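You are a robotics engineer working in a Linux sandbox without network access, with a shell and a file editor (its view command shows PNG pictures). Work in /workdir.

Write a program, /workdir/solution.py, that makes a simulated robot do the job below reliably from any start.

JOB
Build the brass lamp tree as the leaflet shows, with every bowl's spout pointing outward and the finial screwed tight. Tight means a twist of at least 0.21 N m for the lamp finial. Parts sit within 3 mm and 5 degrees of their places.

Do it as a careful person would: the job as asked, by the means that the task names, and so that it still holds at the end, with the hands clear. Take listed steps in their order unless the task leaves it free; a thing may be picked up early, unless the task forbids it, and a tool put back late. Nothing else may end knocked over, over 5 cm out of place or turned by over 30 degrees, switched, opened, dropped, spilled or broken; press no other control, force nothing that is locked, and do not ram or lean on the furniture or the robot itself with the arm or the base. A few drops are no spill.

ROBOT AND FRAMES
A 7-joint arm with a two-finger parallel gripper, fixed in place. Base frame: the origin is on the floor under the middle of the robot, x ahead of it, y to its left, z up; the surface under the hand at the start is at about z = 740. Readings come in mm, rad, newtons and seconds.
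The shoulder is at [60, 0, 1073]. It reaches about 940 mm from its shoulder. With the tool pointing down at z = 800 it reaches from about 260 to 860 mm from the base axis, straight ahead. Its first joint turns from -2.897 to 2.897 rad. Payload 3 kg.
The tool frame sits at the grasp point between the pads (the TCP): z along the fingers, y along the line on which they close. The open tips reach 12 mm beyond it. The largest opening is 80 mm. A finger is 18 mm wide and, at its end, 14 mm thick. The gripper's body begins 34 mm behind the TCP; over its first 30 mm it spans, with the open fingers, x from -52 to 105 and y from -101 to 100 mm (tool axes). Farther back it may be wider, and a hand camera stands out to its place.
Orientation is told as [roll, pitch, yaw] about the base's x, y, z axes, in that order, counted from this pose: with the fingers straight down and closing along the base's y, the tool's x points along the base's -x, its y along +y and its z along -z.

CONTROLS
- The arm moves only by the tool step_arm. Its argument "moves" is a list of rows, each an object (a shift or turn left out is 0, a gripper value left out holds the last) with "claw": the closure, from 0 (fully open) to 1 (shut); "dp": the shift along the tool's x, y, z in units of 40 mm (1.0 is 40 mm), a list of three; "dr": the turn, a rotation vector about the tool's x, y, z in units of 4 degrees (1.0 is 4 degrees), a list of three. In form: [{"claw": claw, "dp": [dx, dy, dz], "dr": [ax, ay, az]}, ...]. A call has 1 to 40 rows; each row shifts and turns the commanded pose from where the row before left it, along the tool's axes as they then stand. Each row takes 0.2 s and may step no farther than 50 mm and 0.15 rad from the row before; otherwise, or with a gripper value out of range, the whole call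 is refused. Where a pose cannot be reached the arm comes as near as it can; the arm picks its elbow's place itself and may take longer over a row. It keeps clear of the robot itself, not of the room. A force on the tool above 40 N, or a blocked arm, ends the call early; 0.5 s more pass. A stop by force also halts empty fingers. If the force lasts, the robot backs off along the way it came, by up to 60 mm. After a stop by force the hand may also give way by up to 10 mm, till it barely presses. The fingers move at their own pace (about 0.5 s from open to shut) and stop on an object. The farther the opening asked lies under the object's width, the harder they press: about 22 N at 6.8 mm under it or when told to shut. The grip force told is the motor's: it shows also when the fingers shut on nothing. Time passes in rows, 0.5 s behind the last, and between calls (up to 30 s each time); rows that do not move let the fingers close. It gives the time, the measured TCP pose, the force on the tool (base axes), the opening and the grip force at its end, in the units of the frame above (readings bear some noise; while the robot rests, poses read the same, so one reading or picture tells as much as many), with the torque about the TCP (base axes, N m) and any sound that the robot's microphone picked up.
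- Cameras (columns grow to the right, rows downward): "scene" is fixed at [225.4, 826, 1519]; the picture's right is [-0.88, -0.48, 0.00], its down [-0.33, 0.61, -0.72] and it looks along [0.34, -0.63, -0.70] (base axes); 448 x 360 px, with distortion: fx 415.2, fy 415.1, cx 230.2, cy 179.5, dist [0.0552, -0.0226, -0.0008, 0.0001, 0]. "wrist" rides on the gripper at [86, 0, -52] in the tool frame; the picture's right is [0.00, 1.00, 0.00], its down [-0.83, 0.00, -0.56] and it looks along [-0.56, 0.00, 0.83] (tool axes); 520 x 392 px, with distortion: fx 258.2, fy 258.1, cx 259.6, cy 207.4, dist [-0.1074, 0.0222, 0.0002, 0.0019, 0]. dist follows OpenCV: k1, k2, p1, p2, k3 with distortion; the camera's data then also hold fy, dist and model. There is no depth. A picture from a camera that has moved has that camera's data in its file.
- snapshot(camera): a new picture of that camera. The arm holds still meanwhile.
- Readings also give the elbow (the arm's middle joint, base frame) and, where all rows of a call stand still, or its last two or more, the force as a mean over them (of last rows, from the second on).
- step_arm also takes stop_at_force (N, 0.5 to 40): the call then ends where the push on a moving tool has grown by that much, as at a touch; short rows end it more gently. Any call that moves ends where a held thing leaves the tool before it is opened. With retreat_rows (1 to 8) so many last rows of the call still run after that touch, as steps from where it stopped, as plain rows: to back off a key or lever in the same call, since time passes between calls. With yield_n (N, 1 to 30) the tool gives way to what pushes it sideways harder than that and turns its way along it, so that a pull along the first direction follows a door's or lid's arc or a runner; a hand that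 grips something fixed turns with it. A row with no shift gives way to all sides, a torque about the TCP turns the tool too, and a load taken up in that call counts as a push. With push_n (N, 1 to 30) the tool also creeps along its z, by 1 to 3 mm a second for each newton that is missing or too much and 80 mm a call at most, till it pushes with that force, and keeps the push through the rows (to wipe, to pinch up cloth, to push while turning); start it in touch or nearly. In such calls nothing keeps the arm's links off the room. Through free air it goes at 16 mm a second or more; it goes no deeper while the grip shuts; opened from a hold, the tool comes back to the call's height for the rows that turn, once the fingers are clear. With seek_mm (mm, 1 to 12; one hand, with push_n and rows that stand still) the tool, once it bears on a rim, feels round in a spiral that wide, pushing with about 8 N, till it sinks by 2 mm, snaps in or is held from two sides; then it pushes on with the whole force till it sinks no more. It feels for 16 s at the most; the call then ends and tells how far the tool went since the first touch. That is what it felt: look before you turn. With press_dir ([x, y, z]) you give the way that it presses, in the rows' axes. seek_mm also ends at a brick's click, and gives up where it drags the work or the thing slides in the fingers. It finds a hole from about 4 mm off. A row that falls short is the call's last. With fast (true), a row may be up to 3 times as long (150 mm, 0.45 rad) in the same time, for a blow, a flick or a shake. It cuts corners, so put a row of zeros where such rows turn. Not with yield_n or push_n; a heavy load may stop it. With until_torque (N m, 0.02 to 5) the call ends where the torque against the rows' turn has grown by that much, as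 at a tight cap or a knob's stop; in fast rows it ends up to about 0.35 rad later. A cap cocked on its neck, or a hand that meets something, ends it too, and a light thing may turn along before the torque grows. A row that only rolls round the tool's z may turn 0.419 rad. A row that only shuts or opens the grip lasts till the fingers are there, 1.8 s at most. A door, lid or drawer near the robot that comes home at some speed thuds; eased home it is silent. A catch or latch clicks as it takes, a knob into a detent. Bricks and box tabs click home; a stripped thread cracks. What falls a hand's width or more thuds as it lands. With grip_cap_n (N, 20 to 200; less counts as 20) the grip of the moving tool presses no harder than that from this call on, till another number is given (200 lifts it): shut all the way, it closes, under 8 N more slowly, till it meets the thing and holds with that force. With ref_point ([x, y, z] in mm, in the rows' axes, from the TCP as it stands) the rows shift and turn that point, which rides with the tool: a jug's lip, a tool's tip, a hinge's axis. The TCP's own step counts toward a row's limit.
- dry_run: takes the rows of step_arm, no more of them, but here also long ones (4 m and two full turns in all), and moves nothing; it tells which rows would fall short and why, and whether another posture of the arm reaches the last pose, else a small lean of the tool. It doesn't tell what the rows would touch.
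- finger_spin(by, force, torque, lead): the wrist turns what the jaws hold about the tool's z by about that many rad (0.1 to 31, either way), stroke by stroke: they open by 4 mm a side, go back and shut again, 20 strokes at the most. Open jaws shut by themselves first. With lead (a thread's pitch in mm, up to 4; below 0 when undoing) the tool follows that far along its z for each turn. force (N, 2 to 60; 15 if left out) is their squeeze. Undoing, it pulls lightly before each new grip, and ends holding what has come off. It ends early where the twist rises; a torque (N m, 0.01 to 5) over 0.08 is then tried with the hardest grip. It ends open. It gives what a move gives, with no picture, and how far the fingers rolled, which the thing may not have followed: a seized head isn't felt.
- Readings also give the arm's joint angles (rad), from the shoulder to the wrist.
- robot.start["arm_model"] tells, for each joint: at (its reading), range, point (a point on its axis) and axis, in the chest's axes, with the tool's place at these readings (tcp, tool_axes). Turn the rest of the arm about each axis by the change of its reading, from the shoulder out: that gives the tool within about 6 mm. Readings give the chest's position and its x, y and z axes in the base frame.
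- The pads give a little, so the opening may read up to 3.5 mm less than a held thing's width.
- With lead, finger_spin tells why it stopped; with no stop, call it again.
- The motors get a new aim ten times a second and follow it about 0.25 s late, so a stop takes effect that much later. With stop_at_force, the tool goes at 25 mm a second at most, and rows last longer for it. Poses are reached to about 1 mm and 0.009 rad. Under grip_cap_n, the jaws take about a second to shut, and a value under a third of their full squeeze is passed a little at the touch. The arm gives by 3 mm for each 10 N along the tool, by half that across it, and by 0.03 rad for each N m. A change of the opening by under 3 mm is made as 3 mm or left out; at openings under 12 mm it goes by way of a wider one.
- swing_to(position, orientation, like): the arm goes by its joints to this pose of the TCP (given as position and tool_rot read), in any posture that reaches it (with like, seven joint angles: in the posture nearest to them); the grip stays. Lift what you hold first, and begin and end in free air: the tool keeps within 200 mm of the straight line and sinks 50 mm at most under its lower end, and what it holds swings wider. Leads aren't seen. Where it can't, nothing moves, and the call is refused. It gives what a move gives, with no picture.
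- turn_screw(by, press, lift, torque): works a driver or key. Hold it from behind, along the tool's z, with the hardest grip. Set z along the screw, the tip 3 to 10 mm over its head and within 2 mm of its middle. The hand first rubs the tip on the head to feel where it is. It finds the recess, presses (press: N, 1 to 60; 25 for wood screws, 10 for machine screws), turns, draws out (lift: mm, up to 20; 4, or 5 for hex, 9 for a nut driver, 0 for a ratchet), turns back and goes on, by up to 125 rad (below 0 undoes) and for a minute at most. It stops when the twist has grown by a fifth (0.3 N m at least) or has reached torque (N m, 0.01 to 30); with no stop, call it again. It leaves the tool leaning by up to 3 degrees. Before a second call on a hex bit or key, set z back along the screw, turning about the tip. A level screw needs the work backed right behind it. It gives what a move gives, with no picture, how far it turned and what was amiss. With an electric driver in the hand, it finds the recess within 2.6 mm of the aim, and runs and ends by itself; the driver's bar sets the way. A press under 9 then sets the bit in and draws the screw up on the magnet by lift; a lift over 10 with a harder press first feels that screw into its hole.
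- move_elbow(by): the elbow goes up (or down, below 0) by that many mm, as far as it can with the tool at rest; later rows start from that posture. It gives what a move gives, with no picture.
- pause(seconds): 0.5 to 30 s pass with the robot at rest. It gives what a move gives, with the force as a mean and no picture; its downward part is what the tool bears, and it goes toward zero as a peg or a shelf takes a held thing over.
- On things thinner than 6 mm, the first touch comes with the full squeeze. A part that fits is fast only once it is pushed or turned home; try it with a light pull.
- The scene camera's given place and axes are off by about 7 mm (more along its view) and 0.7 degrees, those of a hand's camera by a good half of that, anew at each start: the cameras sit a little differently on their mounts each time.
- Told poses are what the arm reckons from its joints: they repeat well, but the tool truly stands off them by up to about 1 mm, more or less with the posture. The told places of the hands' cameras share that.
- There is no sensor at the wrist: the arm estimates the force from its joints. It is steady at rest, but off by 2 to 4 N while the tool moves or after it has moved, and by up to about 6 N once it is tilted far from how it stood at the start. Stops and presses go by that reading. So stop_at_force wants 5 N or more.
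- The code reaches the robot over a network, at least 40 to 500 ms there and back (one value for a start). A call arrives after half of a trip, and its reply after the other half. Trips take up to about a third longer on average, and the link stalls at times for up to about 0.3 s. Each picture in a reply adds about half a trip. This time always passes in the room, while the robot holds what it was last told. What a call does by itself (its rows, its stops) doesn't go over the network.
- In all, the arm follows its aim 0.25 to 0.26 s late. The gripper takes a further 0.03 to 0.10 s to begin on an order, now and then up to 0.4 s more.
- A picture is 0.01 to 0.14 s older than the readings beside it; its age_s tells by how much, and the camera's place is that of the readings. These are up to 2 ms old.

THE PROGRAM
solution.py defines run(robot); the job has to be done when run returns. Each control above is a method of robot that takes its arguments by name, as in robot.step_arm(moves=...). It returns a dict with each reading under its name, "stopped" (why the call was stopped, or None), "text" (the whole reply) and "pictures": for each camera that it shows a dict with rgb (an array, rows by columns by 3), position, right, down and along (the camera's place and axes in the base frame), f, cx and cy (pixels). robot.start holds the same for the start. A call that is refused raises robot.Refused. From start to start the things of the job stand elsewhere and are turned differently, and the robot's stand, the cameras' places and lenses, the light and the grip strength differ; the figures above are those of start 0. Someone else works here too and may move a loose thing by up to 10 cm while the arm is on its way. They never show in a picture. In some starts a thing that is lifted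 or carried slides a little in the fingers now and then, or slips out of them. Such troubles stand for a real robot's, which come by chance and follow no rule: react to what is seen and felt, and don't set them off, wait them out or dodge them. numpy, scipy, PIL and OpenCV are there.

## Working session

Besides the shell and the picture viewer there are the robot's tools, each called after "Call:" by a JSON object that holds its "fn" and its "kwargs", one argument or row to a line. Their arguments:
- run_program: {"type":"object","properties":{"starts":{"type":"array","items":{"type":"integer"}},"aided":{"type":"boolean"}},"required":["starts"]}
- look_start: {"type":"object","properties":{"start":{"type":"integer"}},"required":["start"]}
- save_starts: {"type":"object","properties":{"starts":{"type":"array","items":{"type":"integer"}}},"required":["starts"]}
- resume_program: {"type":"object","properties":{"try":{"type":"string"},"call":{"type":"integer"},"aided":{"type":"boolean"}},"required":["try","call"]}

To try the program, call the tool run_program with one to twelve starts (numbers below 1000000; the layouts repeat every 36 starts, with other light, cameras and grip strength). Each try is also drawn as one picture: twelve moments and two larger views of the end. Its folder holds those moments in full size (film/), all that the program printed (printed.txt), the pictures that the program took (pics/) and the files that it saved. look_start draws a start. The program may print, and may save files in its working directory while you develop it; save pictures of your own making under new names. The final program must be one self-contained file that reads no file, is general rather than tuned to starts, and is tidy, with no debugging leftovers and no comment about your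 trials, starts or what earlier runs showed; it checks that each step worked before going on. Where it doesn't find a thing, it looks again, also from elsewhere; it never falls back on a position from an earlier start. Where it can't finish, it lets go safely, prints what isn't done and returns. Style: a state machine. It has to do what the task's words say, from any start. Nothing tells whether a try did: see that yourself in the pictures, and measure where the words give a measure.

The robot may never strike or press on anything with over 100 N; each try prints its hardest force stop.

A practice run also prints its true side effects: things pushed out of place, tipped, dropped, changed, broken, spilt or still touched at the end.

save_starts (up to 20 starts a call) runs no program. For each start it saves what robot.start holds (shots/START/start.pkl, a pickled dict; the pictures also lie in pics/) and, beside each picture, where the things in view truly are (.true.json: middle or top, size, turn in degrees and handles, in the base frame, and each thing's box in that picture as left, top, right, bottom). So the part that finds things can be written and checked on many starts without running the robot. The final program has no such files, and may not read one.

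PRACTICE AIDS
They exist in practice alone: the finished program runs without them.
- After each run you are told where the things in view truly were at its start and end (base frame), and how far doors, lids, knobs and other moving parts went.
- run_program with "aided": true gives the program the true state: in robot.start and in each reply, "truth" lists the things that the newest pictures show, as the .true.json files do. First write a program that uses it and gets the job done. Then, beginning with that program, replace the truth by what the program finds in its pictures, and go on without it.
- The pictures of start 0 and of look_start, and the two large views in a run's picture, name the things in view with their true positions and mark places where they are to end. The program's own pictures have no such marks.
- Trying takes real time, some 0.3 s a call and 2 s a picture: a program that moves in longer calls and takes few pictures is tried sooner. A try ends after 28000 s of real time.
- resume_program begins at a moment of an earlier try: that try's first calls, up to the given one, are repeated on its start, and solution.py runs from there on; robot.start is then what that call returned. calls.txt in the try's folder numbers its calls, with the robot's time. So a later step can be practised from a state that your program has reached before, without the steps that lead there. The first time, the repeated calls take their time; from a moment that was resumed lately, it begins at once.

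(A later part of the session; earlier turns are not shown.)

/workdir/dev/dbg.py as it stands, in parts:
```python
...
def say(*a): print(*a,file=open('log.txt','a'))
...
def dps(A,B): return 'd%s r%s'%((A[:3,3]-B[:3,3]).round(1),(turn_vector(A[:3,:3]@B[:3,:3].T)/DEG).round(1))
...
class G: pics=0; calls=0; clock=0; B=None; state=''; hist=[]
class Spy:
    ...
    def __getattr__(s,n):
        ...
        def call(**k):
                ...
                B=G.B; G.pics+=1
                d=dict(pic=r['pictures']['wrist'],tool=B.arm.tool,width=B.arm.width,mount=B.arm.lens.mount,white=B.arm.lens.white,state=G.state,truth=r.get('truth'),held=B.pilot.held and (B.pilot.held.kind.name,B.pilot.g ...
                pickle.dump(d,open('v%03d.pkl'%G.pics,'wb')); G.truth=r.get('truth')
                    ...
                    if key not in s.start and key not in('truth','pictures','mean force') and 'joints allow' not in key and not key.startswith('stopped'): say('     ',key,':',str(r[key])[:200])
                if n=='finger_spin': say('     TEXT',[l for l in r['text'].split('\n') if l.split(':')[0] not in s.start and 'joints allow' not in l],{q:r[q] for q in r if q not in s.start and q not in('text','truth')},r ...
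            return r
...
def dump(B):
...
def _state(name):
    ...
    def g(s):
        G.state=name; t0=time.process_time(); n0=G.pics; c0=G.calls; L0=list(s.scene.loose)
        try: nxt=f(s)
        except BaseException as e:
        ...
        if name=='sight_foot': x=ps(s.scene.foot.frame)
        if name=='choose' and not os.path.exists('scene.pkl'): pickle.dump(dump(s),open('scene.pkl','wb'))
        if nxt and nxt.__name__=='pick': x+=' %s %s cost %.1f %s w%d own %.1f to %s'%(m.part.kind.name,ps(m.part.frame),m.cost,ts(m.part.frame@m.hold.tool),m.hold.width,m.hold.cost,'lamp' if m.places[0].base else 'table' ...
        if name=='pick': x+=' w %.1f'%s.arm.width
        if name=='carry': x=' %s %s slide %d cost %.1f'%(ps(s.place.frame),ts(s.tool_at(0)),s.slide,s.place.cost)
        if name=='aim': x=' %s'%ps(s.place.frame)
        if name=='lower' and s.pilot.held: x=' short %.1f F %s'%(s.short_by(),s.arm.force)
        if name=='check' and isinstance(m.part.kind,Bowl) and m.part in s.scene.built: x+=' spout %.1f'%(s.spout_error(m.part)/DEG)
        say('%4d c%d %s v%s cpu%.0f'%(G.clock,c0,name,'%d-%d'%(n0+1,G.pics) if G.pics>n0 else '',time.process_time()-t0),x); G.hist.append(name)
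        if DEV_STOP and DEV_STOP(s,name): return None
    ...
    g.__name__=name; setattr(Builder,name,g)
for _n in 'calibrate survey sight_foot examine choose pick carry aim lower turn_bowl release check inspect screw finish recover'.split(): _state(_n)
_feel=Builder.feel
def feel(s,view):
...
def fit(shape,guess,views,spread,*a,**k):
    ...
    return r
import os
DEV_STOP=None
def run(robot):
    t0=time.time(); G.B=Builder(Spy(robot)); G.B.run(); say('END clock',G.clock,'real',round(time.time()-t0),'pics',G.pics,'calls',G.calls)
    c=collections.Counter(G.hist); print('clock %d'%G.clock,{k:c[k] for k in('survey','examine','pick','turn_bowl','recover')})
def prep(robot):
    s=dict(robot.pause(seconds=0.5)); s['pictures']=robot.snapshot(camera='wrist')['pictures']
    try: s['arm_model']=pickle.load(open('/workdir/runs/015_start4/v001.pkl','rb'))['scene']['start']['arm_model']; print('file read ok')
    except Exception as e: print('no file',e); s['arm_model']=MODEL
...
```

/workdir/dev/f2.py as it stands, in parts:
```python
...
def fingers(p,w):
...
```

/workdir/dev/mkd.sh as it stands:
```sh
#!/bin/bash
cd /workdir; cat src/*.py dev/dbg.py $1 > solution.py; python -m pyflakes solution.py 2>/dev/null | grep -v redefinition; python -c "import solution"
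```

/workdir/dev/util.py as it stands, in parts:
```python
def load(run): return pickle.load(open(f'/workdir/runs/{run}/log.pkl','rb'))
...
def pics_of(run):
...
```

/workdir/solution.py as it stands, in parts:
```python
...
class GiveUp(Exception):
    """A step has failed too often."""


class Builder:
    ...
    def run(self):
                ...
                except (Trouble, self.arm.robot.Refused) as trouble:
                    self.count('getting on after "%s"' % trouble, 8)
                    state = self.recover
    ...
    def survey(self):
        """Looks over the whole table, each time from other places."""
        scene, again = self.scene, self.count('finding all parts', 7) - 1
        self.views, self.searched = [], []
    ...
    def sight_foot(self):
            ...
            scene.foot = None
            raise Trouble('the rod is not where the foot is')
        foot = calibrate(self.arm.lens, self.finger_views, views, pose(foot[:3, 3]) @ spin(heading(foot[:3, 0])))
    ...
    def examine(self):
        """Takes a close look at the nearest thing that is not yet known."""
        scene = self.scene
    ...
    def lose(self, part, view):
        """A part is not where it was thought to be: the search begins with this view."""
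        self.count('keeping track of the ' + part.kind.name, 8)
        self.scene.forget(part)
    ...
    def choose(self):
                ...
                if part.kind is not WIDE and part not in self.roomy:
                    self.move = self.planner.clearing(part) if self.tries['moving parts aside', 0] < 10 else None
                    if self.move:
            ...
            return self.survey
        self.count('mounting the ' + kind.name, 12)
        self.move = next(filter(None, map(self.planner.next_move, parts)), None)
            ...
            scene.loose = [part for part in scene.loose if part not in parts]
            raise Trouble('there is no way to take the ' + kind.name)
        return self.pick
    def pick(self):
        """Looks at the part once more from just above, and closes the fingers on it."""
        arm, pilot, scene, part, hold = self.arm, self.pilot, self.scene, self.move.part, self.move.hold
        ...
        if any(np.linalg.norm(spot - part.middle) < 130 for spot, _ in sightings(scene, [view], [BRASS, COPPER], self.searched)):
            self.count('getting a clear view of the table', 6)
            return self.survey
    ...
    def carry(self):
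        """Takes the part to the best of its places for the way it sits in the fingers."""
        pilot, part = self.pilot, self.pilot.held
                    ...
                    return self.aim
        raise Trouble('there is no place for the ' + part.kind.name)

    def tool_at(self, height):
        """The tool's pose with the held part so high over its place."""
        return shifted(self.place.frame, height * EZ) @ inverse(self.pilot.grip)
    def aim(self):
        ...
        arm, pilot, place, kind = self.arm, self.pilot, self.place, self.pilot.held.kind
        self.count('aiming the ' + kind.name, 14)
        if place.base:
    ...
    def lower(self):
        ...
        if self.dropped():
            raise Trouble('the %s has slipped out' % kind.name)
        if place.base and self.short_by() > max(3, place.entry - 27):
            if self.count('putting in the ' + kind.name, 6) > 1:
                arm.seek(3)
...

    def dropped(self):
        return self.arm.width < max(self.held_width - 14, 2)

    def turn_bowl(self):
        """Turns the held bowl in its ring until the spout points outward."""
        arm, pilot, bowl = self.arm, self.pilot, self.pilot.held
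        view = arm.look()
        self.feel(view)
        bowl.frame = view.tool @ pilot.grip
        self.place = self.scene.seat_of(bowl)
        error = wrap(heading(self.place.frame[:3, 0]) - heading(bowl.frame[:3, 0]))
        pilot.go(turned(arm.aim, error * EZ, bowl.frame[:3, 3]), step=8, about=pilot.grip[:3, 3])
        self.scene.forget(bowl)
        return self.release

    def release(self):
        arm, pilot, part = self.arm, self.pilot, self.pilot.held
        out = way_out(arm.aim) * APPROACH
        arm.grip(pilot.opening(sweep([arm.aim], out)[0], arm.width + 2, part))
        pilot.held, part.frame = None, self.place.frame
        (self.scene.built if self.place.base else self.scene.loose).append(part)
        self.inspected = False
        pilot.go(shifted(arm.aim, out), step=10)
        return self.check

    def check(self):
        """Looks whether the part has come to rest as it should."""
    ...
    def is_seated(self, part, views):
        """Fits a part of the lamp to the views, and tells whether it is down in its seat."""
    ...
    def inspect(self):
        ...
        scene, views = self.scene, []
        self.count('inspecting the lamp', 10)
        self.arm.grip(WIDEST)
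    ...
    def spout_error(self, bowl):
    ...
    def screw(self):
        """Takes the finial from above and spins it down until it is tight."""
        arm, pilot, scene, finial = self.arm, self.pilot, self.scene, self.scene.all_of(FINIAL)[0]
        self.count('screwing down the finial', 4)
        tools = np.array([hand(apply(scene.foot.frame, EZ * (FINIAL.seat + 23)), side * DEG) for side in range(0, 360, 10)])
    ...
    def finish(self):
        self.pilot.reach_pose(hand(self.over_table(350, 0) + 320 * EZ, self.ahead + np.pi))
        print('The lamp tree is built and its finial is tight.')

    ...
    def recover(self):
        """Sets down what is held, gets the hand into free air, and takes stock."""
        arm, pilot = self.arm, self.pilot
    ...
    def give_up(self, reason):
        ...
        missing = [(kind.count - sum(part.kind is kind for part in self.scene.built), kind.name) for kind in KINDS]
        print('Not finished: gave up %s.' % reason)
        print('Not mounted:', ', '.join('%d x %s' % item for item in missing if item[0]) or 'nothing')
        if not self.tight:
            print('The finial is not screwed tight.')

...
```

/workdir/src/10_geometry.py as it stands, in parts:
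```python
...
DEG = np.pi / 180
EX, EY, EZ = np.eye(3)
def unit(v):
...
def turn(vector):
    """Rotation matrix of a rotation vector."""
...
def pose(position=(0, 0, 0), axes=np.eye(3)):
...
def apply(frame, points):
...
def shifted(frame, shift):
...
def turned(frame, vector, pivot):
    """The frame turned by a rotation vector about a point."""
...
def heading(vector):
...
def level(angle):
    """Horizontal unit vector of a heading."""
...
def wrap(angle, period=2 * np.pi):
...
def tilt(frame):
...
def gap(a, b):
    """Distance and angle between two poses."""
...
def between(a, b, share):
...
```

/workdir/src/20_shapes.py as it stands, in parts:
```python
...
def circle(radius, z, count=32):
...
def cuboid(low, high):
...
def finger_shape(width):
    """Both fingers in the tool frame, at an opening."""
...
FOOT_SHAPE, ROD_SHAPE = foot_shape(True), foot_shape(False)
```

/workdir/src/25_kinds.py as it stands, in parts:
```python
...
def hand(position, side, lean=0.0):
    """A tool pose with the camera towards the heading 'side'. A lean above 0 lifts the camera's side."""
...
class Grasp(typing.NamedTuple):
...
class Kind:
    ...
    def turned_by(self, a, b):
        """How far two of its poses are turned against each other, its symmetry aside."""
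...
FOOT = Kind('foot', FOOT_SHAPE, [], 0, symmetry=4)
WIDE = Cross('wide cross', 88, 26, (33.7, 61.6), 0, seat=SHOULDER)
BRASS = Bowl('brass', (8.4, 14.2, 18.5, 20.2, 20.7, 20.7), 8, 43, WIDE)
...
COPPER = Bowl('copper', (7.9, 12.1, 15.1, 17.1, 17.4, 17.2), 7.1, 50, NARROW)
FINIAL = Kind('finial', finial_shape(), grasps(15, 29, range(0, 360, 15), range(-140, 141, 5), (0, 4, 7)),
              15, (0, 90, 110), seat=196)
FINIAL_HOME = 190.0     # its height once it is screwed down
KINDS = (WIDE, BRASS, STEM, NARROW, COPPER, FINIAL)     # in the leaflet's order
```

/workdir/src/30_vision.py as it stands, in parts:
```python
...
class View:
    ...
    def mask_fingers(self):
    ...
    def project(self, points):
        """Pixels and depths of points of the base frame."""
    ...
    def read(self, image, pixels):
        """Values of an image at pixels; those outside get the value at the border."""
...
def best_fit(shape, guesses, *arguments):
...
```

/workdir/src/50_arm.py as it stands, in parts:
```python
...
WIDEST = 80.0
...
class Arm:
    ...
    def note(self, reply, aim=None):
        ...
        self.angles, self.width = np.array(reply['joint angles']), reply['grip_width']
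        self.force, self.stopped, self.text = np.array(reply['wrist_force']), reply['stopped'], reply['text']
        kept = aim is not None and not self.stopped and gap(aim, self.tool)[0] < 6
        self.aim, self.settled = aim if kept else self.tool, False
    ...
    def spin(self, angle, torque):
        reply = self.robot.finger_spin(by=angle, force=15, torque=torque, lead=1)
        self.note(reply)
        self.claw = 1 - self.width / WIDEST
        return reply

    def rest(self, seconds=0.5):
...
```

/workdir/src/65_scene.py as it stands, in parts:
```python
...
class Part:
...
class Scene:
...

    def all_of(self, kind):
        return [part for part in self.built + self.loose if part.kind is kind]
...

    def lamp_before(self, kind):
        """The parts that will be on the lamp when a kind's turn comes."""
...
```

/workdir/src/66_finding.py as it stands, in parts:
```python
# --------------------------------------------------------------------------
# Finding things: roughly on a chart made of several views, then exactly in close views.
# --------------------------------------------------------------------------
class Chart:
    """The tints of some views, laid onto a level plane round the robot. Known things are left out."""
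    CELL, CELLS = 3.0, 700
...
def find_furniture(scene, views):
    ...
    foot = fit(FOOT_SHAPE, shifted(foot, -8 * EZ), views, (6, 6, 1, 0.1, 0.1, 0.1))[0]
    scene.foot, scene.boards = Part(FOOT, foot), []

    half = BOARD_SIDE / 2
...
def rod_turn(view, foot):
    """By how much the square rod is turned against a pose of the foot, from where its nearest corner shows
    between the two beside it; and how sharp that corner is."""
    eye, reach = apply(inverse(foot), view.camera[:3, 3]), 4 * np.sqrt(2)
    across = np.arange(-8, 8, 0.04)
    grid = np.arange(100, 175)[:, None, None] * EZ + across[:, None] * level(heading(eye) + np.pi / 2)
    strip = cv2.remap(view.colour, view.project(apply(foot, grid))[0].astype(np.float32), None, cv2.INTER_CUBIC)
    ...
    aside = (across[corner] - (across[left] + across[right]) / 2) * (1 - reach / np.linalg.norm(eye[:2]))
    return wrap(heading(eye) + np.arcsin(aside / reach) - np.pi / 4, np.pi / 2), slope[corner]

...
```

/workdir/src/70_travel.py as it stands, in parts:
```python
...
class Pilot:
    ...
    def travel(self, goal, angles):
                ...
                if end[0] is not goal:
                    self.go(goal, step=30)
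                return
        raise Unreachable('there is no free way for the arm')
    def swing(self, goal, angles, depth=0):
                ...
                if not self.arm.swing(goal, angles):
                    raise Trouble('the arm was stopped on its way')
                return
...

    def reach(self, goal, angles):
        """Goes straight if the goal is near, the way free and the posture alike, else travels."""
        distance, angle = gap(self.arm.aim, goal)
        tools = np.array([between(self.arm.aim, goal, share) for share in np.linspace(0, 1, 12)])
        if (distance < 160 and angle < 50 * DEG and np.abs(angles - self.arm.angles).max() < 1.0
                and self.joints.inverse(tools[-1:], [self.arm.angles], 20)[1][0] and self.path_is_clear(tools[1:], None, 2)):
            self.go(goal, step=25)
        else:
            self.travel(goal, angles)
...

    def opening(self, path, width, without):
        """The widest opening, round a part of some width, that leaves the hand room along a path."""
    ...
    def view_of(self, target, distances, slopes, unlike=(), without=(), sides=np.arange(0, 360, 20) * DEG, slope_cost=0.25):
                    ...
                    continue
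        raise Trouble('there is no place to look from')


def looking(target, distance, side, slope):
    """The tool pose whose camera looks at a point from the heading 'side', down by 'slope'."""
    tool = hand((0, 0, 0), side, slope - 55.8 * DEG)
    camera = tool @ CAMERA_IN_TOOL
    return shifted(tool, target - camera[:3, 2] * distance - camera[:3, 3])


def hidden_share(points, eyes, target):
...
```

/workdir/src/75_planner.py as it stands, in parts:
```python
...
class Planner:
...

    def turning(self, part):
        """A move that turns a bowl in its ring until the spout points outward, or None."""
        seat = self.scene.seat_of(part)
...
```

Call:
{"fn": "resume_program", "kwargs": {
  "try": "018_start4",
  "call": 697,
  "aided": true
}}

```text
start 4: the program ran to its end; ended at 1426 s after 75 calls; force stops 0; side effects: tree finial is still touched; picture: runs/023_start4/film.png
truly, at the start (base frame, mm): lamp tree foot middle [694.0, 56.0, 842.0], turned 172.0 degrees; brass lamp bowl middle [611.0, 402.0, 759.0], turned -104.0 degrees; brass lamp bowl middle [551.0, 235.0, 749.0], turned -103.0 degrees; brass lamp bowl middle [468.0, 390.0, 753.0], turned -21.0 degrees; brass lamp bowl middle [439.0, 489.0, 753.0], turned 154.0 degrees; copper lamp bowl middle [609.0, -74.0, 753.0], turned 167.0 degrees; copper lamp bowl middle [572.0, -362.0, 751.0], turned 22.0 degrees; copper lamp bowl middle [505.0, -214.0, 753.0], turned -49.0 degrees; copper lamp bowl middle [633.0, -288.0, 759.0], turned 89.0 degrees; wide lamp cross middle [755.0, 345.0, 769.0], turned -45.0 degrees; lamp stem middle [761.0, -146.0, 781.0], turned -147.0 degrees; narrow lamp cross middle [781.0, -387.0, 767.0], turned 112.0 degrees; lamp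 finial middle [845.0, 125.0, 754.0], turned 3.0 degrees
truly, at the end (base frame, mm): lamp tree foot middle [693.0, 56.0, 842.0], turned 170.0 degrees; brass lamp bowl middle [783.0, 35.0, 845.0], turned 78.0 degrees; brass lamp bowl middle [603.0, 76.0, 845.0], turned -100.0 degrees; brass lamp bowl middle [714.0, 145.0, 845.0], turned 167.0 degrees; brass lamp bowl middle [672.0, -34.0, 845.0], turned -12.0 degrees; copper lamp bowl middle [731.0, 6.0, 921.0], turned 36.0 degrees; copper lamp bowl middle [655.0, 106.0, 921.0], turned -144.0 degrees; copper lamp bowl middle [643.0, 18.0, 921.0], turned -51.0 degrees; copper lamp bowl middle [744.0, 94.0, 921.0], turned 127.0 degrees; wide lamp cross middle [693.0, 56.0, 843.0], turned -13.0 degrees; lamp stem middle [693.0, 56.0, 881.0], turned -82.0 degrees; narrow lamp cross middle [693.0, 56.0, 918.0], turned -53.0 degrees; lamp finial middle [693.0, 56.0, 956.0], turned -78.0 degrees; lamp tree leaflet middle [996.0, 42.0, 873.0], turned -87.0 degrees; copper bowl board middle [717.0, -246.0, 748.0], turned -86.0 degrees; brass bowl board middle [705.0, 365.0, 748.0], turned -90.0 degrees
file read ok
start [693.   56.2 955.4] -0.14 ((-110.0, 956.0), 170.0) -0.02
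down [693.4  56.4 947.6] None 0.09
shut 28.1 0.02 ((-110.0, 956.0), 170.0)
0 roll -171.1 tq 0.260 w 28.1 ((-111.0, 956.0), 170.0)
1 roll -173.3 tq 0.320 w 28.1 ((-112.0, 956.0), 170.0)
2 roll -175.4 tq 0.380 w 28.5 ((-112.0, 956.0), 170.0)
3 roll -177.4 tq 0.260 w 28.5 ((-112.0, 956.0), 170.0)
4 roll -179.4 tq 0.410 w 28.5 ((-113.0, 956.0), 170.0)
5 roll 178.8 tq 0.300 w 28.1 ((-113.0, 956.0), 170.0)
6 roll 176.7 tq 0.460 w 28.1 ((-113.0, 956.0), 170.0)
7 roll 174.4 tq 0.320 w 28.1 ((-113.0, 956.0), 170.0)
8 roll 172.3 tq 0.190 w 28.1 ((-113.0, 956.0), 170.0)
9 roll 170.6 tq 0.210 w 28.1 ((-113.0, 956.0), 170.0)
0 roll 172.5 tq -0.080 w 28.1 ((-111.0, 956.0), 170.0)
1 roll 175.8 tq 0.010 w 28.1 ((-108.0, 956.0), 170.0)
2 roll 178.7 tq -0.050 w 28.1 ((-105.0, 956.0), 170.0)
3 roll -178.4 tq -0.140 w 28.1 ((-102.0, 956.0), 170.0)
4 roll -175.1 tq -0.050 w 28.1 ((-99.0, 956.0), 170.0)
5 roll -172.3 tq -0.150 w 28.1 ((-96.0, 956.0), 170.0)
6 roll -168.8 tq -0.030 w 28.1 ((-93.0, 956.0), 170.0)
7 roll -166.0 tq 0.080 w 28.1 ((-90.0, 956.0), 170.0)
8 roll -163.0 tq 0.050 w 28.1 ((-87.0, 956.0), 170.0)
9 roll -160.0 tq 0.010 w 28.1 ((-84.0, 956.0), 170.0)
10 roll -157.0 tq -0.040 w 28.1 ((-81.0, 956.0), 170.0)
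11 roll -154.0 tq -0.030 w 28.1 ((-78.0, 956.0), 170.0)
```

```bash
cd /workdir && cat > dev/y2.py <<'EOF'
def run(robot):
    prep(robot); arm=Arm(robot)
    def fin():
        t=robot.snapshot(camera='wrist').get('truth') or []
        f=[x for x in t if 'finial' in x['name']]; o=[x for x in t if 'foot' in x['name']]
        return f[0]['yaw'] if f else None, o and o[0]['yaw']
    def tq():
        r=robot.pause(seconds=0.5); arm.note(r,arm.aim); return r['ft_torque'][2]
    arm.claw=1-40/80
    arm.line(shifted(arm.aim,EZ*(740+205-arm.aim[2,3])),step=4); T=arm.aim
    def loosen(deg=25):
        arm.grip(40); arm.line(T); arm.grip(0); arm.line(T@spin(-deg*DEG)); arm.grip(40); arm.line(T); print('loosened',fin())
    loosen()
    r=robot.step_arm(moves=[{'claw':1}]*8,grip_cap_n=22); arm.claw=1; print('cap',r['gripper_force'],r['grip_width'])
    arm.line(arm.aim@spin(14*DEG)); print(fin(),tq())
    for k in range(9):
        arm.line(arm.aim@spin(2*DEG),step=20); print(k,'roll %.1f'%(heading(arm.tool[:3,0])/DEG),'tq %.2f %.2f'%(tq(),tq()),'w',arm.width,fin())
    arm.line(arm.aim@spin(40*DEG),step=20); print('long',tq(),fin())
    r=robot.step_arm(moves=[{'claw':1,'dr':[0,0,5.9]}]*2+[{'claw':1}]*3); arm.note(r); print('fast',r['ft_torque'],fin())
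    for tor,force in ((0.3,15),(0.3,60),(0.6,60)):
        loosen(40)
        r=robot.finger_spin(by=3,force=force,torque=tor,lead=1); arm.note(r); arm.claw=1-arm.width/80
        print('spin',tor,force,r['stopped'],r['fingers rolled'],r['strokes'],r['clock'],fin())
    robot.step_arm(moves=[{'claw':arm.claw}]*2,grip_cap_n=200)
    for tor,force in ((0.3,15),(0.6,60)):
        loosen(40)
        r=robot.finger_spin(by=3,force=force,torque=tor,lead=1); arm.note(r); arm.claw=1-arm.width/80
        print('spin full',tor,force,r['stopped'],r['fingers rolled'],r['strokes'],r['clock'],fin())
EOF
dev/mkd.sh dev/y2.py
```

```text
(no output)
```

Call:
{"fn": "resume_program", "kwargs": {
  "try": "018_start4",
  "call": 697,
  "aided": true
}}

```text
start 4: the program ran to its end; ended at 1591 s after 100 calls; force stops 0; side effects: none; picture: runs/024_start4/film.png
truly, at the start (base frame, mm): lamp tree foot middle [694.0, 56.0, 842.0], turned 172.0 degrees; brass lamp bowl middle [611.0, 402.0, 759.0], turned -104.0 degrees; brass lamp bowl middle [551.0, 235.0, 749.0], turned -103.0 degrees; brass lamp bowl middle [468.0, 390.0, 753.0], turned -21.0 degrees; brass lamp bowl middle [439.0, 489.0, 753.0], turned 154.0 degrees; copper lamp bowl middle [609.0, -74.0, 753.0], turned 167.0 degrees; copper lamp bowl middle [572.0, -362.0, 751.0], turned 22.0 degrees; copper lamp bowl middle [505.0, -214.0, 753.0], turned -49.0 degrees; copper lamp bowl middle [633.0, -288.0, 759.0], turned 89.0 degrees; wide lamp cross middle [755.0, 345.0, 769.0], turned -45.0 degrees; lamp stem middle [761.0, -146.0, 781.0], turned -147.0 degrees; narrow lamp cross middle [781.0, -387.0, 767.0], turned 112.0 degrees; lamp finial middle [845.0, 125.0, 754.0], turned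 3.0 degrees
truly, at the end (base frame, mm): lamp tree foot middle [689.0, 55.0, 842.0], turned 157.0 degrees; brass lamp bowl middle [771.0, 15.0, 845.0], turned 66.0 degrees; brass lamp bowl middle [606.0, 96.0, 845.0], turned -112.0 degrees; brass lamp bowl middle [729.0, 138.0, 845.0], turned 155.0 degrees; brass lamp bowl middle [648.0, -27.0, 845.0], turned -24.0 degrees; copper lamp bowl middle [714.0, -2.0, 921.0], turned 23.0 degrees; copper lamp bowl middle [663.0, 113.0, 921.0], turned -155.0 degrees; copper lamp bowl middle [631.0, 30.0, 921.0], turned -64.0 degrees; copper lamp bowl middle [747.0, 81.0, 921.0], turned 115.0 degrees; wide lamp cross middle [689.0, 55.0, 843.0], turned -26.0 degrees; lamp stem middle [689.0, 56.0, 881.0], turned -95.0 degrees; narrow lamp cross middle [689.0, 55.0, 918.0], turned -66.0 degrees; lamp finial middle [689.0, 55.0, 956.0], turned -137.0 degrees; lamp tree leaflet middle [996.0, 42.0, 873.0], turned -87.0 degrees; copper bowl board middle [717.0, -246.0, 748.0], turned -86.0 degrees; brass bowl board middle [705.0, 365.0, 748.0], turned -90.0 degrees
file read ok
loosened (-89.0, 170.0)
cap 19.7 28.5
(-103.0, 170.0) 0.28
0 roll 174.7 tq 0.34 0.21 w 28.5 (-105.0, 170.0)
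1 roll 172.7 tq 0.37 0.37 w 28.5 (-106.0, 170.0)
2 roll 170.7 tq 0.22 0.26 w 28.5 (-106.0, 170.0)
3 roll 168.5 tq 0.13 0.16 w 28.9 (-107.0, 170.0)
4 roll 166.5 tq 0.10 0.15 w 28.9 (-107.0, 170.0)
5 roll 164.5 tq 0.24 0.24 w 28.9 (-107.0, 170.0)
6 roll 162.5 tq 0.18 0.15 w 28.9 (-107.0, 170.0)
7 roll 160.5 tq 0.31 0.16 w 28.9 (-107.0, 170.0)
8 roll 158.5 tq 0.12 0.05 w 28.9 (-107.0, 170.0)
long 0.17 (-109.0, 170.0)
fast [-0.04, 0.36, 0.29] (-111.0, 169.0)
loosened (-111.0, 169.0)
spin 0.3 15 the twist at the wrist rose to the torque asked for 1.745 3 1447.9 (-120.0, 168.0)
loosened (-120.0, 168.0)
spin 0.3 60 the twist at the wrist rose to the torque asked for 0.017 2 1474.3 (-120.0, 168.0)
loosened (-120.0, 168.0)
spin 0.6 60 None 3.002 3 1505.3 (-128.0, 164.0)
loosened (-125.0, 165.0)
spin full 0.3 15 the twist at the wrist rose to the torque asked for 2.234 6 1559.9 (-129.0, 163.0)
loosened (-128.0, 163.0)
spin full 0.6 60 None 3.002 3 1590.9 (-137.0, 157.0)
```

```bash
cd /workdir
cat > dev/k1.py <<'EOF'
exec(open('/workdir/dev/lib.py').read())
run=sys.argv[1]; last=None
for n in pics_of(run):
    d=pickle.load(open(f'/workdir/runs/{run}/v%03d.pkl'%n,'rb')); t={x['name']:x for x in d['truth'] or []}
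    row=tuple((t[k]['yaw'] if k in t and (k=='lamp tree foot' or t[k]['centre'][2]>820) else None) for k in('lamp tree foot','wide lamp cross','lamp stem','narrow lamp cross','lamp finial'))
    if last is None: last=[None]*5
    new=[a if a is not None else b for a,b in zip(row,last)]
    if new!=last: print(n,d['state'],new)
    last=new
EOF
cat dev/lib.py; python dev/k1.py 015_start4
```

```text
import glob,pickle,json,sys,time,os
for _f in sorted(glob.glob('/workdir/src/*.py')): exec(compile(open(_f).read(),_f,'exec'))
np.set_printoptions(suppress=True,linewidth=200)
exec(open('/workdir/dev/util.py').read())
1 calibrate [172.0, None, None, None, None]
60 pick [172.0, -45.0, None, None, None]
61 aim [172.0, -13.0, None, None, None]
64 aim [171.0, -13.0, None, None, None]
77 aim [171.0, -12.0, None, None, None]
89 check [171.0, -13.0, None, None, None]
91 turn_bowl [171.0, -12.0, None, None, None]
99 pick [171.0, -12.0, -146.0, None, None]
100 aim [171.0, -12.0, -81.0, None, None]
103 pick [171.0, -12.0, -81.0, 112.0, None]
104 aim [171.0, -12.0, -81.0, -58.0, None]
109 check [171.0, -12.0, -81.0, -57.0, None]
114 check [171.0, -12.0, -81.0, -56.0, None]
119 aim [171.0, -12.0, -81.0, -53.0, None]
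130 check [171.0, -12.0, -81.0, -52.0, None]
139 aim [171.0, -12.0, -81.0, -52.0, -86.0]
140 aim [171.0, -12.0, -81.0, -52.0, -88.0]
143 inspect [171.0, -12.0, -81.0, -52.0, -58.0]
```

```bash
cd /workdir && cp src/80_builder.py dev/old_builder.py && cat > src/80_builder.py <<'EOF'
# --------------------------------------------------------------------------
# The job, as a state machine. Each state is a method that returns the next state.
# --------------------------------------------------------------------------
SURVEY = [(450, 0, 80), (450, -45, 80), (760, -39, 70), (760, -13, 70), (760, 13, 70), (760, 39, 70), (450, 45, 80)]
SPOUT_ERROR = 2.5 * DEG     # a bowl that is turned by more than this is put right
RING_ERROR = 1.3            # and so is a cross whose play has let its rings stray by more than this
TIGHT, TUG = 0.3, 0.45      # N m: the twist that has to be felt at the finial, and a last tug for good measure


class GiveUp(Exception):
    """A step has failed too often."""


class Builder:
    def __init__(self, robot):
        self.arm, self.scene = Arm(robot), Scene()
        self.pilot = Pilot(self.arm, self.scene)
        self.planner = Planner(self.pilot)
        camera = robot.start['pictures']['scene']
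        watched = camera['position'] + camera['along'] * (self.scene.table - camera['position'][2]) / camera['along'][2]
        self.ahead = heading(watched - self.arm.joints.shoulder)
        self.tries = collections.Counter()
        self.finger_views = []
        self.views, self.searched = [], []      # the newest pictures of the table, and the spots in them looked at closely
        self.roomy = set()                      # parts that the lamp will not hem in
        self.inspected = self.tight = False
        self.move = self.place = None           # the move under way, and where it ends
        self.taken = np.eye(4)                  # the tool's pose as it took the part
        self.slide = 0.0                        # how high over its place the part is let go

    def run(self):
        state = self.calibrate
        try:
            while state:
                try:
                    state = state()
                except (Trouble, self.arm.robot.Refused) as trouble:
                    self.count('getting on after "%s"' % trouble, 8)
                    state = self.recover
        except GiveUp as reason:
            self.give_up(reason)

    def count(self, step, most):
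        """Counts the tries at a step while the lamp stays as it is."""
        key = step, len(self.scene.built)
        self.tries[key] += 1
        if self.tries[key] > most:
            raise GiveUp(step)
        return self.tries[key]

    def tried(self, step):
        return self.tries[step, len(self.scene.built)]

    def over_table(self, reach, bearing):
        return self.arm.joints.shoulder * [1, 1, 0] + level(self.ahead + bearing) * reach + EZ * self.scene.table

    # ---- finding things

    def calibrate(self):
        """Finds how the camera sits on the hand, from pictures of the fingers."""
        arm, views = self.arm, []
        self.scene.furnish()
        self.pilot.go(shifted(arm.aim, EZ * max(self.scene.table + 305 - arm.aim[2, 3], 0)), step=30, rest=0)
        self.pilot.reach_pose(hand(self.over_table(330, 0) + 270 * EZ, self.ahead + np.pi, 20 * DEG))
        for width in (15, 45, WIDEST):
            arm.grip(width)
            views.insert(0, arm.look())
        calibrate(arm.lens, views, reaches=(20, 16, 12, 8, 6, 4, 3, 2, 1.5))
        self.finger_views = views
        return self.survey

    def survey(self):
        """Looks over the whole table, each time from other places."""
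        scene, again = self.scene, self.count('finding all parts', 10) - 1
        self.views, self.searched, self.inspected = [], [], False
        self.arm.grip(WIDEST)
        for reach, bearing, slope in SURVEY:
            bearing = (bearing + (0, 12, -12)[again % 3]) * DEG
            target = self.over_table(reach - 50 * (again % 2), bearing)
            with contextlib.suppress(Unreachable):
                self.pilot.reach_pose(looking(target, 410, self.ahead + bearing + np.pi, slope * DEG))
                self.views.append(self.arm.look())
        if scene.foot is None or not is_there(scene, self.views, scene.foot):
            find_furniture(scene, self.views)
        if again and scene.built:
            self.views += self.pilot.views_of(4, scene.foot.frame[:3, 3], (300, 340), (40, 48, 56), scene.built + [scene.foot])
        scene.loose = [part for part in scene.loose if is_there(scene, self.views, part)]
        return self.examine if scene.foot.support or scene.built else self.sight_foot

    def sight_foot(self):
        """Finds the foot exactly, first from above and then from lower down, and the turn of its square rod."""
        scene, views, corner_views = self.scene, [], []

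        def view_of_rod(distances, slopes, unlike, **options):
            view = self.pilot.view_of(apply(scene.foot.frame, 140 * EZ), distances, slopes, unlike, [scene.foot], **options)
            if fit(FOOT_SHAPE, scene.foot.frame, [view], (3, 3, 2, 0.3, 0.3, 0.05))[1] < SEEN:
                scene.foot.frame = shifted(scene.foot.frame, 0)
                raise Trouble('the foot is not where it was')
            return view

        view_of_rod((240, 270), (62, 70), ())
        for _ in range(3):
            views.append(view_of_rod((170, 200), (42, 35, 50), views))
        foot = fit(FOOT_SHAPE, scene.foot.frame, views, (3, 3, 2, 0.05, 0.05, 0.05))[0]
        foot, support = best_fit(ROD_SHAPE, [foot @ spin(angle * DEG) for angle in range(0, 90, 6)], views,
                                 (0.5, 0.5, 0.1, 0.02, 0.02, 5), (3, 2, 1.5))
        if support < SEEN:
            raise Trouble('the rod is not where the foot is')
        foot = calibrate(self.arm.lens, self.finger_views, views, pose(foot[:3, 3]) @ spin(heading(foot[:3, 0])))
        scene.stand_foot(foot)
        corners = heading(foot[:3, 0]) + np.arange(45, 360, 90) * DEG
        for _ in range(4):
            corner_views.append(view_of_rod((135, 155, 180), (33, 40, 47), corner_views, sides=corners))
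        scene.foot = Part(FOOT, foot @ spin(np.median([rod_turn(view, foot) for view in corner_views])), support)
        return self.examine

    def examine(self):
        """Takes a close look at the nearest thing that is not yet known."""
        scene = self.scene
        wanted = [kind for kind in KINDS if len(scene.all_of(kind)) < kind.count]
        found = sightings(scene, self.views, wanted, self.searched)
        scene.unknown = [Obstacle.solid(pose([*spot[:2], scene.ground(spot, 20)]), (-25, -25, 0), (25, 25, 50), 2, 10)
                         for spot, _ in found]
        if not found:
            return self.survey if wanted and self.tried('finding all parts') < 3 else self.choose
        spot, kinds = min(found, key=lambda sighting: np.linalg.norm(sighting[0] - self.arm.tool[:3, 3]))
        distances = (210, 260) if isinstance(kinds[0], Cross) else (150, 190, 240)
        self.searched.append(spot)
        self.arm.grip(WIDEST)
        views = [self.pilot.view_of(spot, distances, (75, 85, 62, 50))]
        for slopes in (45, 55, 38, 70), (38, 45, 55, 70):
            views.append(self.pilot.view_of(spot, distances, slopes, views))
            part, sure = identify(scene, views, spot, kinds)
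            if sure:
                break
        if part:
            scene.loose.append(part)
        return self.examine

    def lose(self, part, view):
        """A part is not where it was thought to be: the search begins with this view."""
        self.count('keeping track of the ' + part.kind.name, 10)
        self.inspected &= part not in self.scene.built
        self.scene.forget(part)
        self.views, self.searched = [view], []
        return self.examine

    # ---- bringing a part to its place

    def choose(self):
        """Decides what to do next. Before the lamp grows, it clears away the parts that the lamp would hem in."""
        scene, kind = self.scene, self.scene.next_kind()
        if scene.built and not self.inspected:
            return self.inspect
        if kind is None:
            return self.finish if self.tight else self.screw
        if not scene.built:
            for part in sorted(scene.loose, key=lambda part: np.linalg.norm(part.middle - scene.foot.middle)):
                if part.kind is not WIDE and part not in self.roomy and self.tried('moving parts aside') < 12:
                    self.move = self.planner.clearing(part)
                    if self.move:
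                        self.count('moving parts aside', 12)
                        return self.pick
                    self.roomy.add(part)
        parts = sorted((part for part in scene.loose if part.kind is kind), key=lambda part: -tilt(part.frame))
        if not parts:
            return self.survey
        self.count('mounting the ' + kind.name, 14)
        self.move = next(filter(None, map(self.planner.next_move, parts)), None)
        if not self.move:
            scene.loose = [part for part in scene.loose if part not in parts]
            raise Trouble('there is no way to take the ' + kind.name)
        return self.pick

    def pick(self):
        """Looks at the part once more from just above, and closes the fingers on it."""
        arm, pilot, scene, part, hold = self.arm, self.pilot, self.scene, self.move.part, self.move.hold
        tool = part.frame @ hold.tool
        out = way_out(tool)
        arm.grip(pilot.opening(sweep([tool], out * APPROACH)[0], hold.width, part))
        pilot.reach_pose(shifted(tool, out * APPROACH))
        view = arm.look()
        seen = settle(scene, part.kind, part.frame, [view], (2, 2, 0.3, 1, 1, 1), 0, [part])
        shift = seen.middle - part.middle
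        if seen.support < SEEN or np.linalg.norm(shift) > 4 or part.kind.turned_by(seen.frame, part.frame) > 10 * DEG:
            return self.lose(part, view)
        part.frame = shifted(part.frame, shift * [1, 1, 0]) if isinstance(part.kind, Bowl) else seen.frame
        if any(np.linalg.norm(spot - part.middle) < 130 for spot, _ in sightings(scene, [view], [BRASS, COPPER], self.searched)):
            if self.count('getting a clear view of the table', 20) <= 2:
                return self.survey
        tool = shifted(tool, shift * [1, 1, 0])
        pilot.go(shifted(tool, out * 28), step=15, rest=0)
        arm.home_in(shifted(tool, out * 28))
        if arm.line(shifted(arm.aim, -out * 28), step=5, stop_at_force=12) or gap(arm.tool, tool)[0] < 3:
            arm.grip(0)
        if arm.claw < 1 or not max(hold.width - 14, 3) < arm.width < hold.width + 5:
            arm.grip(view.width)
            pilot.go(shifted(tool, out * APPROACH))
            return self.lose(part, arm.look())
        pilot.held, pilot.grip, self.taken = part, inverse(arm.tool) @ part.frame, arm.tool
        if part in scene.built:
            return self.adjust
        scene.forget(part)
        pilot.go(shifted(arm.aim, out * (APPROACH + 10)), step=12)
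        self.feel(arm.look(), 0.7)
        return self.carry

    def feel(self, view, sag):
        """Finds how the part sits between the fingers, and tells whether it has slid in them."""
        pilot, kind = self.pilot, self.pilot.held.kind
        if pilot.dropped():
            raise Trouble('the %s has slipped out' % kind.name)
        frame, support = find_in_fingers(kind, pilot.grip, view, sag)
        if support < SEEN:
            raise Trouble('the %s has turned in the fingers' % kind.name)
        distance, angle = gap(view.tool @ pilot.grip @ pose(kind.shape.middle), frame @ pose(kind.shape.middle))
        pilot.grip = inverse(view.tool) @ frame
        return distance > 2.5 or angle > 5 * DEG

    def carry(self):
        """Takes the part to the best of its places for the way it sits in the fingers."""
        pilot, part = self.pilot, self.pilot.held
        hold = Grasp(inverse(pilot.grip), self.arm.width + 1, 0)
        spots = self.scene.free_spots(part, pilot.joints.shoulder)
        for places in [self.move.places] + [self.planner.table_places(part, spot, part.frame) for spot in spots]:
            cost, slides = self.planner.placing(part, places, [hold], self.scene.built)
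            if np.isfinite(cost.min()):
                self.place, self.slide = places[cost.argmin()], slides.flat[cost.argmin()]
                pilot.reach_pose(self.tool_at(self.place.entry + (25 if self.place.base else APPROACH)))
                return self.aim
        raise Trouble('there is no place for the ' + part.kind.name)

    def tool_at(self, height):
        """The tool's pose with the held part so high over its place."""
        return shifted(self.place.frame, height * EZ) @ inverse(self.pilot.grip)

    def aim(self):
        """Looks at the part, and at what is to take it."""
        scene, place, kind = self.scene, self.place, self.pilot.held.kind
        self.count('aiming the ' + kind.name, 20)
        if place.base:
            self.pilot.go(self.lookout(), step=12)
        view = self.arm.look()
        if self.feel(view, 2):
            return self.carry
        if place.base:
            find = find_rod if place.base is scene.foot else find_cross
            base, support = find(scene, place.base, [view], [(kind.shape, view.tool @ self.pilot.grip)])
            if support < SEEN:
                raise Trouble('the %s is not where it was' % place.base.kind.name)
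            self.place = place._replace(frame=base @ inverse(place.base.frame) @ place.frame)
            scene.shift_lamp(place.base, base)
            self.move = self.move._replace(places=self.planner.targets(kind, scene.built))
        return self.lower

    def lookout(self):
        """A pose near the way in from which the camera sees it past the held part; the rod, from the side."""
        pilot, place = self.pilot, self.place
        mouth = apply(place.frame, place.entry * EZ) * [1, 1, 0] + EZ * (place.frame[2, 3] + place.entry)
        on_rod = place.base is self.scene.foot
        points = mouth + np.vstack([circle(4, 0, 6), circle(4, -12 * on_rod, 6)])
        view = copy.copy(self.finger_views[0])
        view.fingers = finger_shape(self.arm.width)[0]
        view.mask_fingers()
        free = view.free([(pilot.held.kind.shape, view.tool @ pilot.grip)])
        over = self.tool_at(place.entry + 25)
        shifts = [level(side * DEG) * reach for reach in (15, 30, 45, 60, 75) for side in range(0, 360, 30)]
        for view.tool in [over] + [shifted(over, shift) for shift in shifts]:
            aslant = unit(view.camera[:3, 3] - mouth)[2] < np.cos(20 * DEG * on_rod)
            if aslant and view.read(free, view.project(points)[0]).all() and pilot.goes_straight(view.tool):
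                return view.tool
        return over

    def lower(self):
        """Lowers the part by feel. One that catches seeks its way in; failing that, it is lifted and aimed again."""
        arm, scene, place, kind = self.arm, self.scene, self.place, self.pilot.held.kind
        down = max(3, place.entry - 27)     # from here on, nothing is left to catch on
        if not arm.home_in(self.tool_at(place.entry + 5)):
            raise Trouble('the arm was stopped on its way')
        self.sink(place.entry + 5)
        if place.base and self.short_by() > max(down, place.entry - 5):
            arm.seek(4)
            self.sink(self.short_by())
        for twist in (4, -8) if isinstance(kind, Cross) and place.base else ():
            if down < self.short_by() < place.entry - 5:
                self.pilot.go(turned(shifted(arm.aim, 6 * EZ), twist * DEG * EZ, place.frame[:3, 3]), step=6)
                self.sink(self.short_by())
        if self.pilot.dropped():
            raise Trouble('the %s has slipped out' % kind.name)
        if place.base and self.short_by() > down:
            self.pilot.go(shifted(arm.aim, EZ * (place.entry + 20 - self.short_by())), step=10)
            if self.count('putting in the ' + kind.name, 9) % 3 == 0:
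                raise Trouble('the %s does not go in' % kind.name)
            return self.aim
        if place.base and place.base is not scene.foot:
            self.straighten(place.base)
        return self.release

    def sink(self, height):
        """Goes down from a height over the place until the part is there or touches something."""
        self.arm.line(shifted(self.arm.aim, EZ * (self.slide - height)), step=2.5 if height < 25 else 4, stop_at_force=9)

    def short_by(self):
        return (self.arm.tool @ self.pilot.grip - self.place.frame)[2, 3]

    def straighten(self, cross):
        """With a held bowl in one of its rings, draws a cross to the middle of its play on the rod."""
        vector, pivot = -self.scene.turn_of(cross) * EZ, cross.frame[:3, 3]
        if abs(vector[2]) * cross.kind.span > 0.5:
            self.pilot.go(turned(self.arm.aim, vector, pivot), step=2)
            self.place = self.place._replace(frame=turned(self.place.frame, vector, pivot))
            self.scene.shift_lamp(cross, turned(cross.frame, vector, pivot))

    def adjust(self):
        """Puts right a part that is held where it sits on the lamp: down in its seat, with its spout outward."""
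        arm, pilot, scene, part = self.arm, self.pilot, self.scene, self.pilot.held
        self.place, self.slide = scene.seat_of(part), 0
        if scene.is_seated(part):
            pilot.go(turned(arm.aim, -scene.turn_of(part) * EZ, part.frame[:3, 3]), step=8, about=pilot.grip[:3, 3])
        else:
            arm.line(self.tool_at(0), step=3, about=pilot.grip[:3, 3], stop_at_force=14)
        scene.forget(part)
        if isinstance(part.kind, Bowl):
            self.straighten(self.place.base)
        return self.release

    def release(self):
        arm, pilot, part = self.arm, self.pilot, self.pilot.held
        out = way_out(arm.aim) * APPROACH
        arm.grip(pilot.opening(sweep([arm.aim], out)[0], arm.width + 2, part))
        pilot.held, part.frame = None, self.place.frame
        (self.scene.built if self.place.base else self.scene.loose).append(part)
        pilot.go(shifted(arm.aim, out), step=10)
        return self.check_lamp if self.place.base else self.check_table

    def check_table(self):
        """Looks whether the part has come to rest on the table as it should."""
        part, view = self.move.part, self.arm.look()
        self.roomy.discard(part)
        seen = settle(self.scene, part.kind, part.frame, [view], (2, 2, 0.3, 2, 2, 4), without=[part])
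        at_rest = np.abs(part.kind.tilts - tilt(seen.frame)).min() < 0.1
        if seen.support < 0.5 or np.linalg.norm(seen.middle - part.middle) > 4 or not at_rest:
            return self.lose(part, view)
        part.frame = seen.frame
        return self.choose

    def check_lamp(self):
        """Looks whether the part sits in its seat. When the last bowl of a cross does, the whole lamp is due for a look."""
        part = self.move.part
        if isinstance(part.kind, Bowl) and self.scene.next_kind() is not part.kind:
            self.inspected = False
        return self.look_over(part, [self.arm.look()]) or self.choose

    def look_over(self, part, views):
        """The state that puts right what is amiss with a part of the lamp, or None. A doubt is settled by closer views."""
        scene, is_bowl = self.scene, isinstance(part.kind, Bowl)
        lenience = 1 + self.tried('putting a part right') / 6
        for closer in False, True:
            if closer:
                distances, slopes = ((150, 190), (68, 60, 78, 50)) if is_bowl else ((190, 230), (40, 50, 32, 60))
                views = self.pilot.views_of(2, part.middle, distances, slopes, [part])
            shown = find_on_lamp(scene, part, views)
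            if shown and scene.is_seated(part) and not (is_bowl and abs(scene.turn_of(part)) > SPOUT_ERROR * lenience):
                return None
        return self.put_right([part]) if shown else self.lose(part, views[0])

    def put_right(self, parts):
        """Chooses the easiest of some parts to be taken hold of and adjusted."""
        self.count('putting a part right', 10)
        self.move = min(filter(None, map(self.planner.adjusting, parts)), key=lambda move: move.cost, default=None)
        if not self.move:
            raise Trouble('there is no way to put the %s right' % parts[0].kind.name)
        return self.pick

    # ---- finishing

    def inspect(self):
        """Looks over all the rings and bowls of the lamp, and at how its crosses stand."""
        scene = self.scene
        self.count('inspecting the lamp', 14)
        self.arm.grip(WIDEST)
        top = apply(scene.foot.frame, EZ * (max(part.frame[2, 3] for part in scene.built) - scene.table - 20))
        views = self.pilot.views_of(2, top, (230, 260), (78, 70, 85), scene.built + [scene.foot])
        for cross, kind in [(cross, kind) for cross in scene.built for kind in (BRASS, COPPER) if cross.kind is kind.cross]:
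            frame, support = find_cross(scene, cross, views)
            if support > SEEN:
                scene.shift_lamp(cross, frame)
            if len(scene.all_of(kind)) < kind.count:
                unlisted = [Part(kind, seat.frame) for seat in scene.seats(kind, scene.built)]
                scene.built += [part for part in unlisted if is_there(scene, views, part) and find_on_lamp(scene, part, views)]
            bowls = [part for part in scene.built if part.kind is kind]
            for bowl in bowls:
                state = self.look_over(bowl, views)
                if state:
                    return state
            stray = abs(scene.turn_of(cross)) * cross.kind.span
            if len(bowls) == kind.count and not self.tight and stray > RING_ERROR * (1 + self.tried('putting a part right') / 6):
                return self.put_right(bowls)
        self.inspected = True
        return self.choose

    def screw(self):
        """Takes the finial from above and spins it down until it is tight."""
        arm, pilot, scene, finial = self.arm, self.pilot, self.scene, self.scene.all_of(FINIAL)[0]
        self.count('screwing down the finial', 5)
        home = apply(scene.foot.frame, EZ * (FINIAL_HOME + FINIAL.waist))
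        tools = np.array([hand(home, side * DEG) for side in range(0, 360, 10)])
        angles, cost = pilot.postures(tools, scene.obstacles([finial]), 60 * EZ)
        best = np.argmin(cost + np.abs(angles[:, 6] - arm.joints.middle_roll))
        arm.grip(44)
        pilot.reach(shifted(tools[best], 60 * EZ), angles[best])
        view = arm.look()
        if not find_on_lamp(scene, finial, [view]):
            return self.lose(finial, view)
        tool = pose(apply(finial.frame, FINIAL.waist * EZ), tools[best][:3, :3])
        arm.home_in(shifted(tool, 30 * EZ))
        pilot.go(shifted(arm.aim, -30 * EZ), step=5, stop_at_force=12)
        felt = False
        while not felt and arm.tool[2, 3] > home[2] - 3 and self.count('spinning the finial', 30):
            felt = arm.spin(18, TIGHT)
        if felt:
            arm.spin(1.5, TUG)
        arm.grip(44)
        pilot.go(shifted(arm.aim, 60 * EZ), step=10)
        views = pilot.views_of(2, finial.middle, (150, 190), (35, 45, 55), [finial])
        if not find_on_lamp(scene, finial, views):
            return self.lose(finial, views[0])
        self.tight = felt and finial.frame[2, 3] < scene.table + FINIAL_HOME + 1.5
        self.inspected = not self.tight
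        return self.choose

    def finish(self):
        self.pilot.reach_pose(hand(self.over_table(350, 0) + 320 * EZ, self.ahead + np.pi))
        print('The lamp tree is built and its finial is tight.')

    # ---- troubles

    def recover(self):
        """Sets down what is held, gets the hand into free air, and takes stock."""
        self.let_go()
        return self.survey if self.finger_views else self.calibrate

    def let_go(self):
        """Leaves a held part on the lamp if it sits there, else on a free spot of the table, and lifts the hand."""
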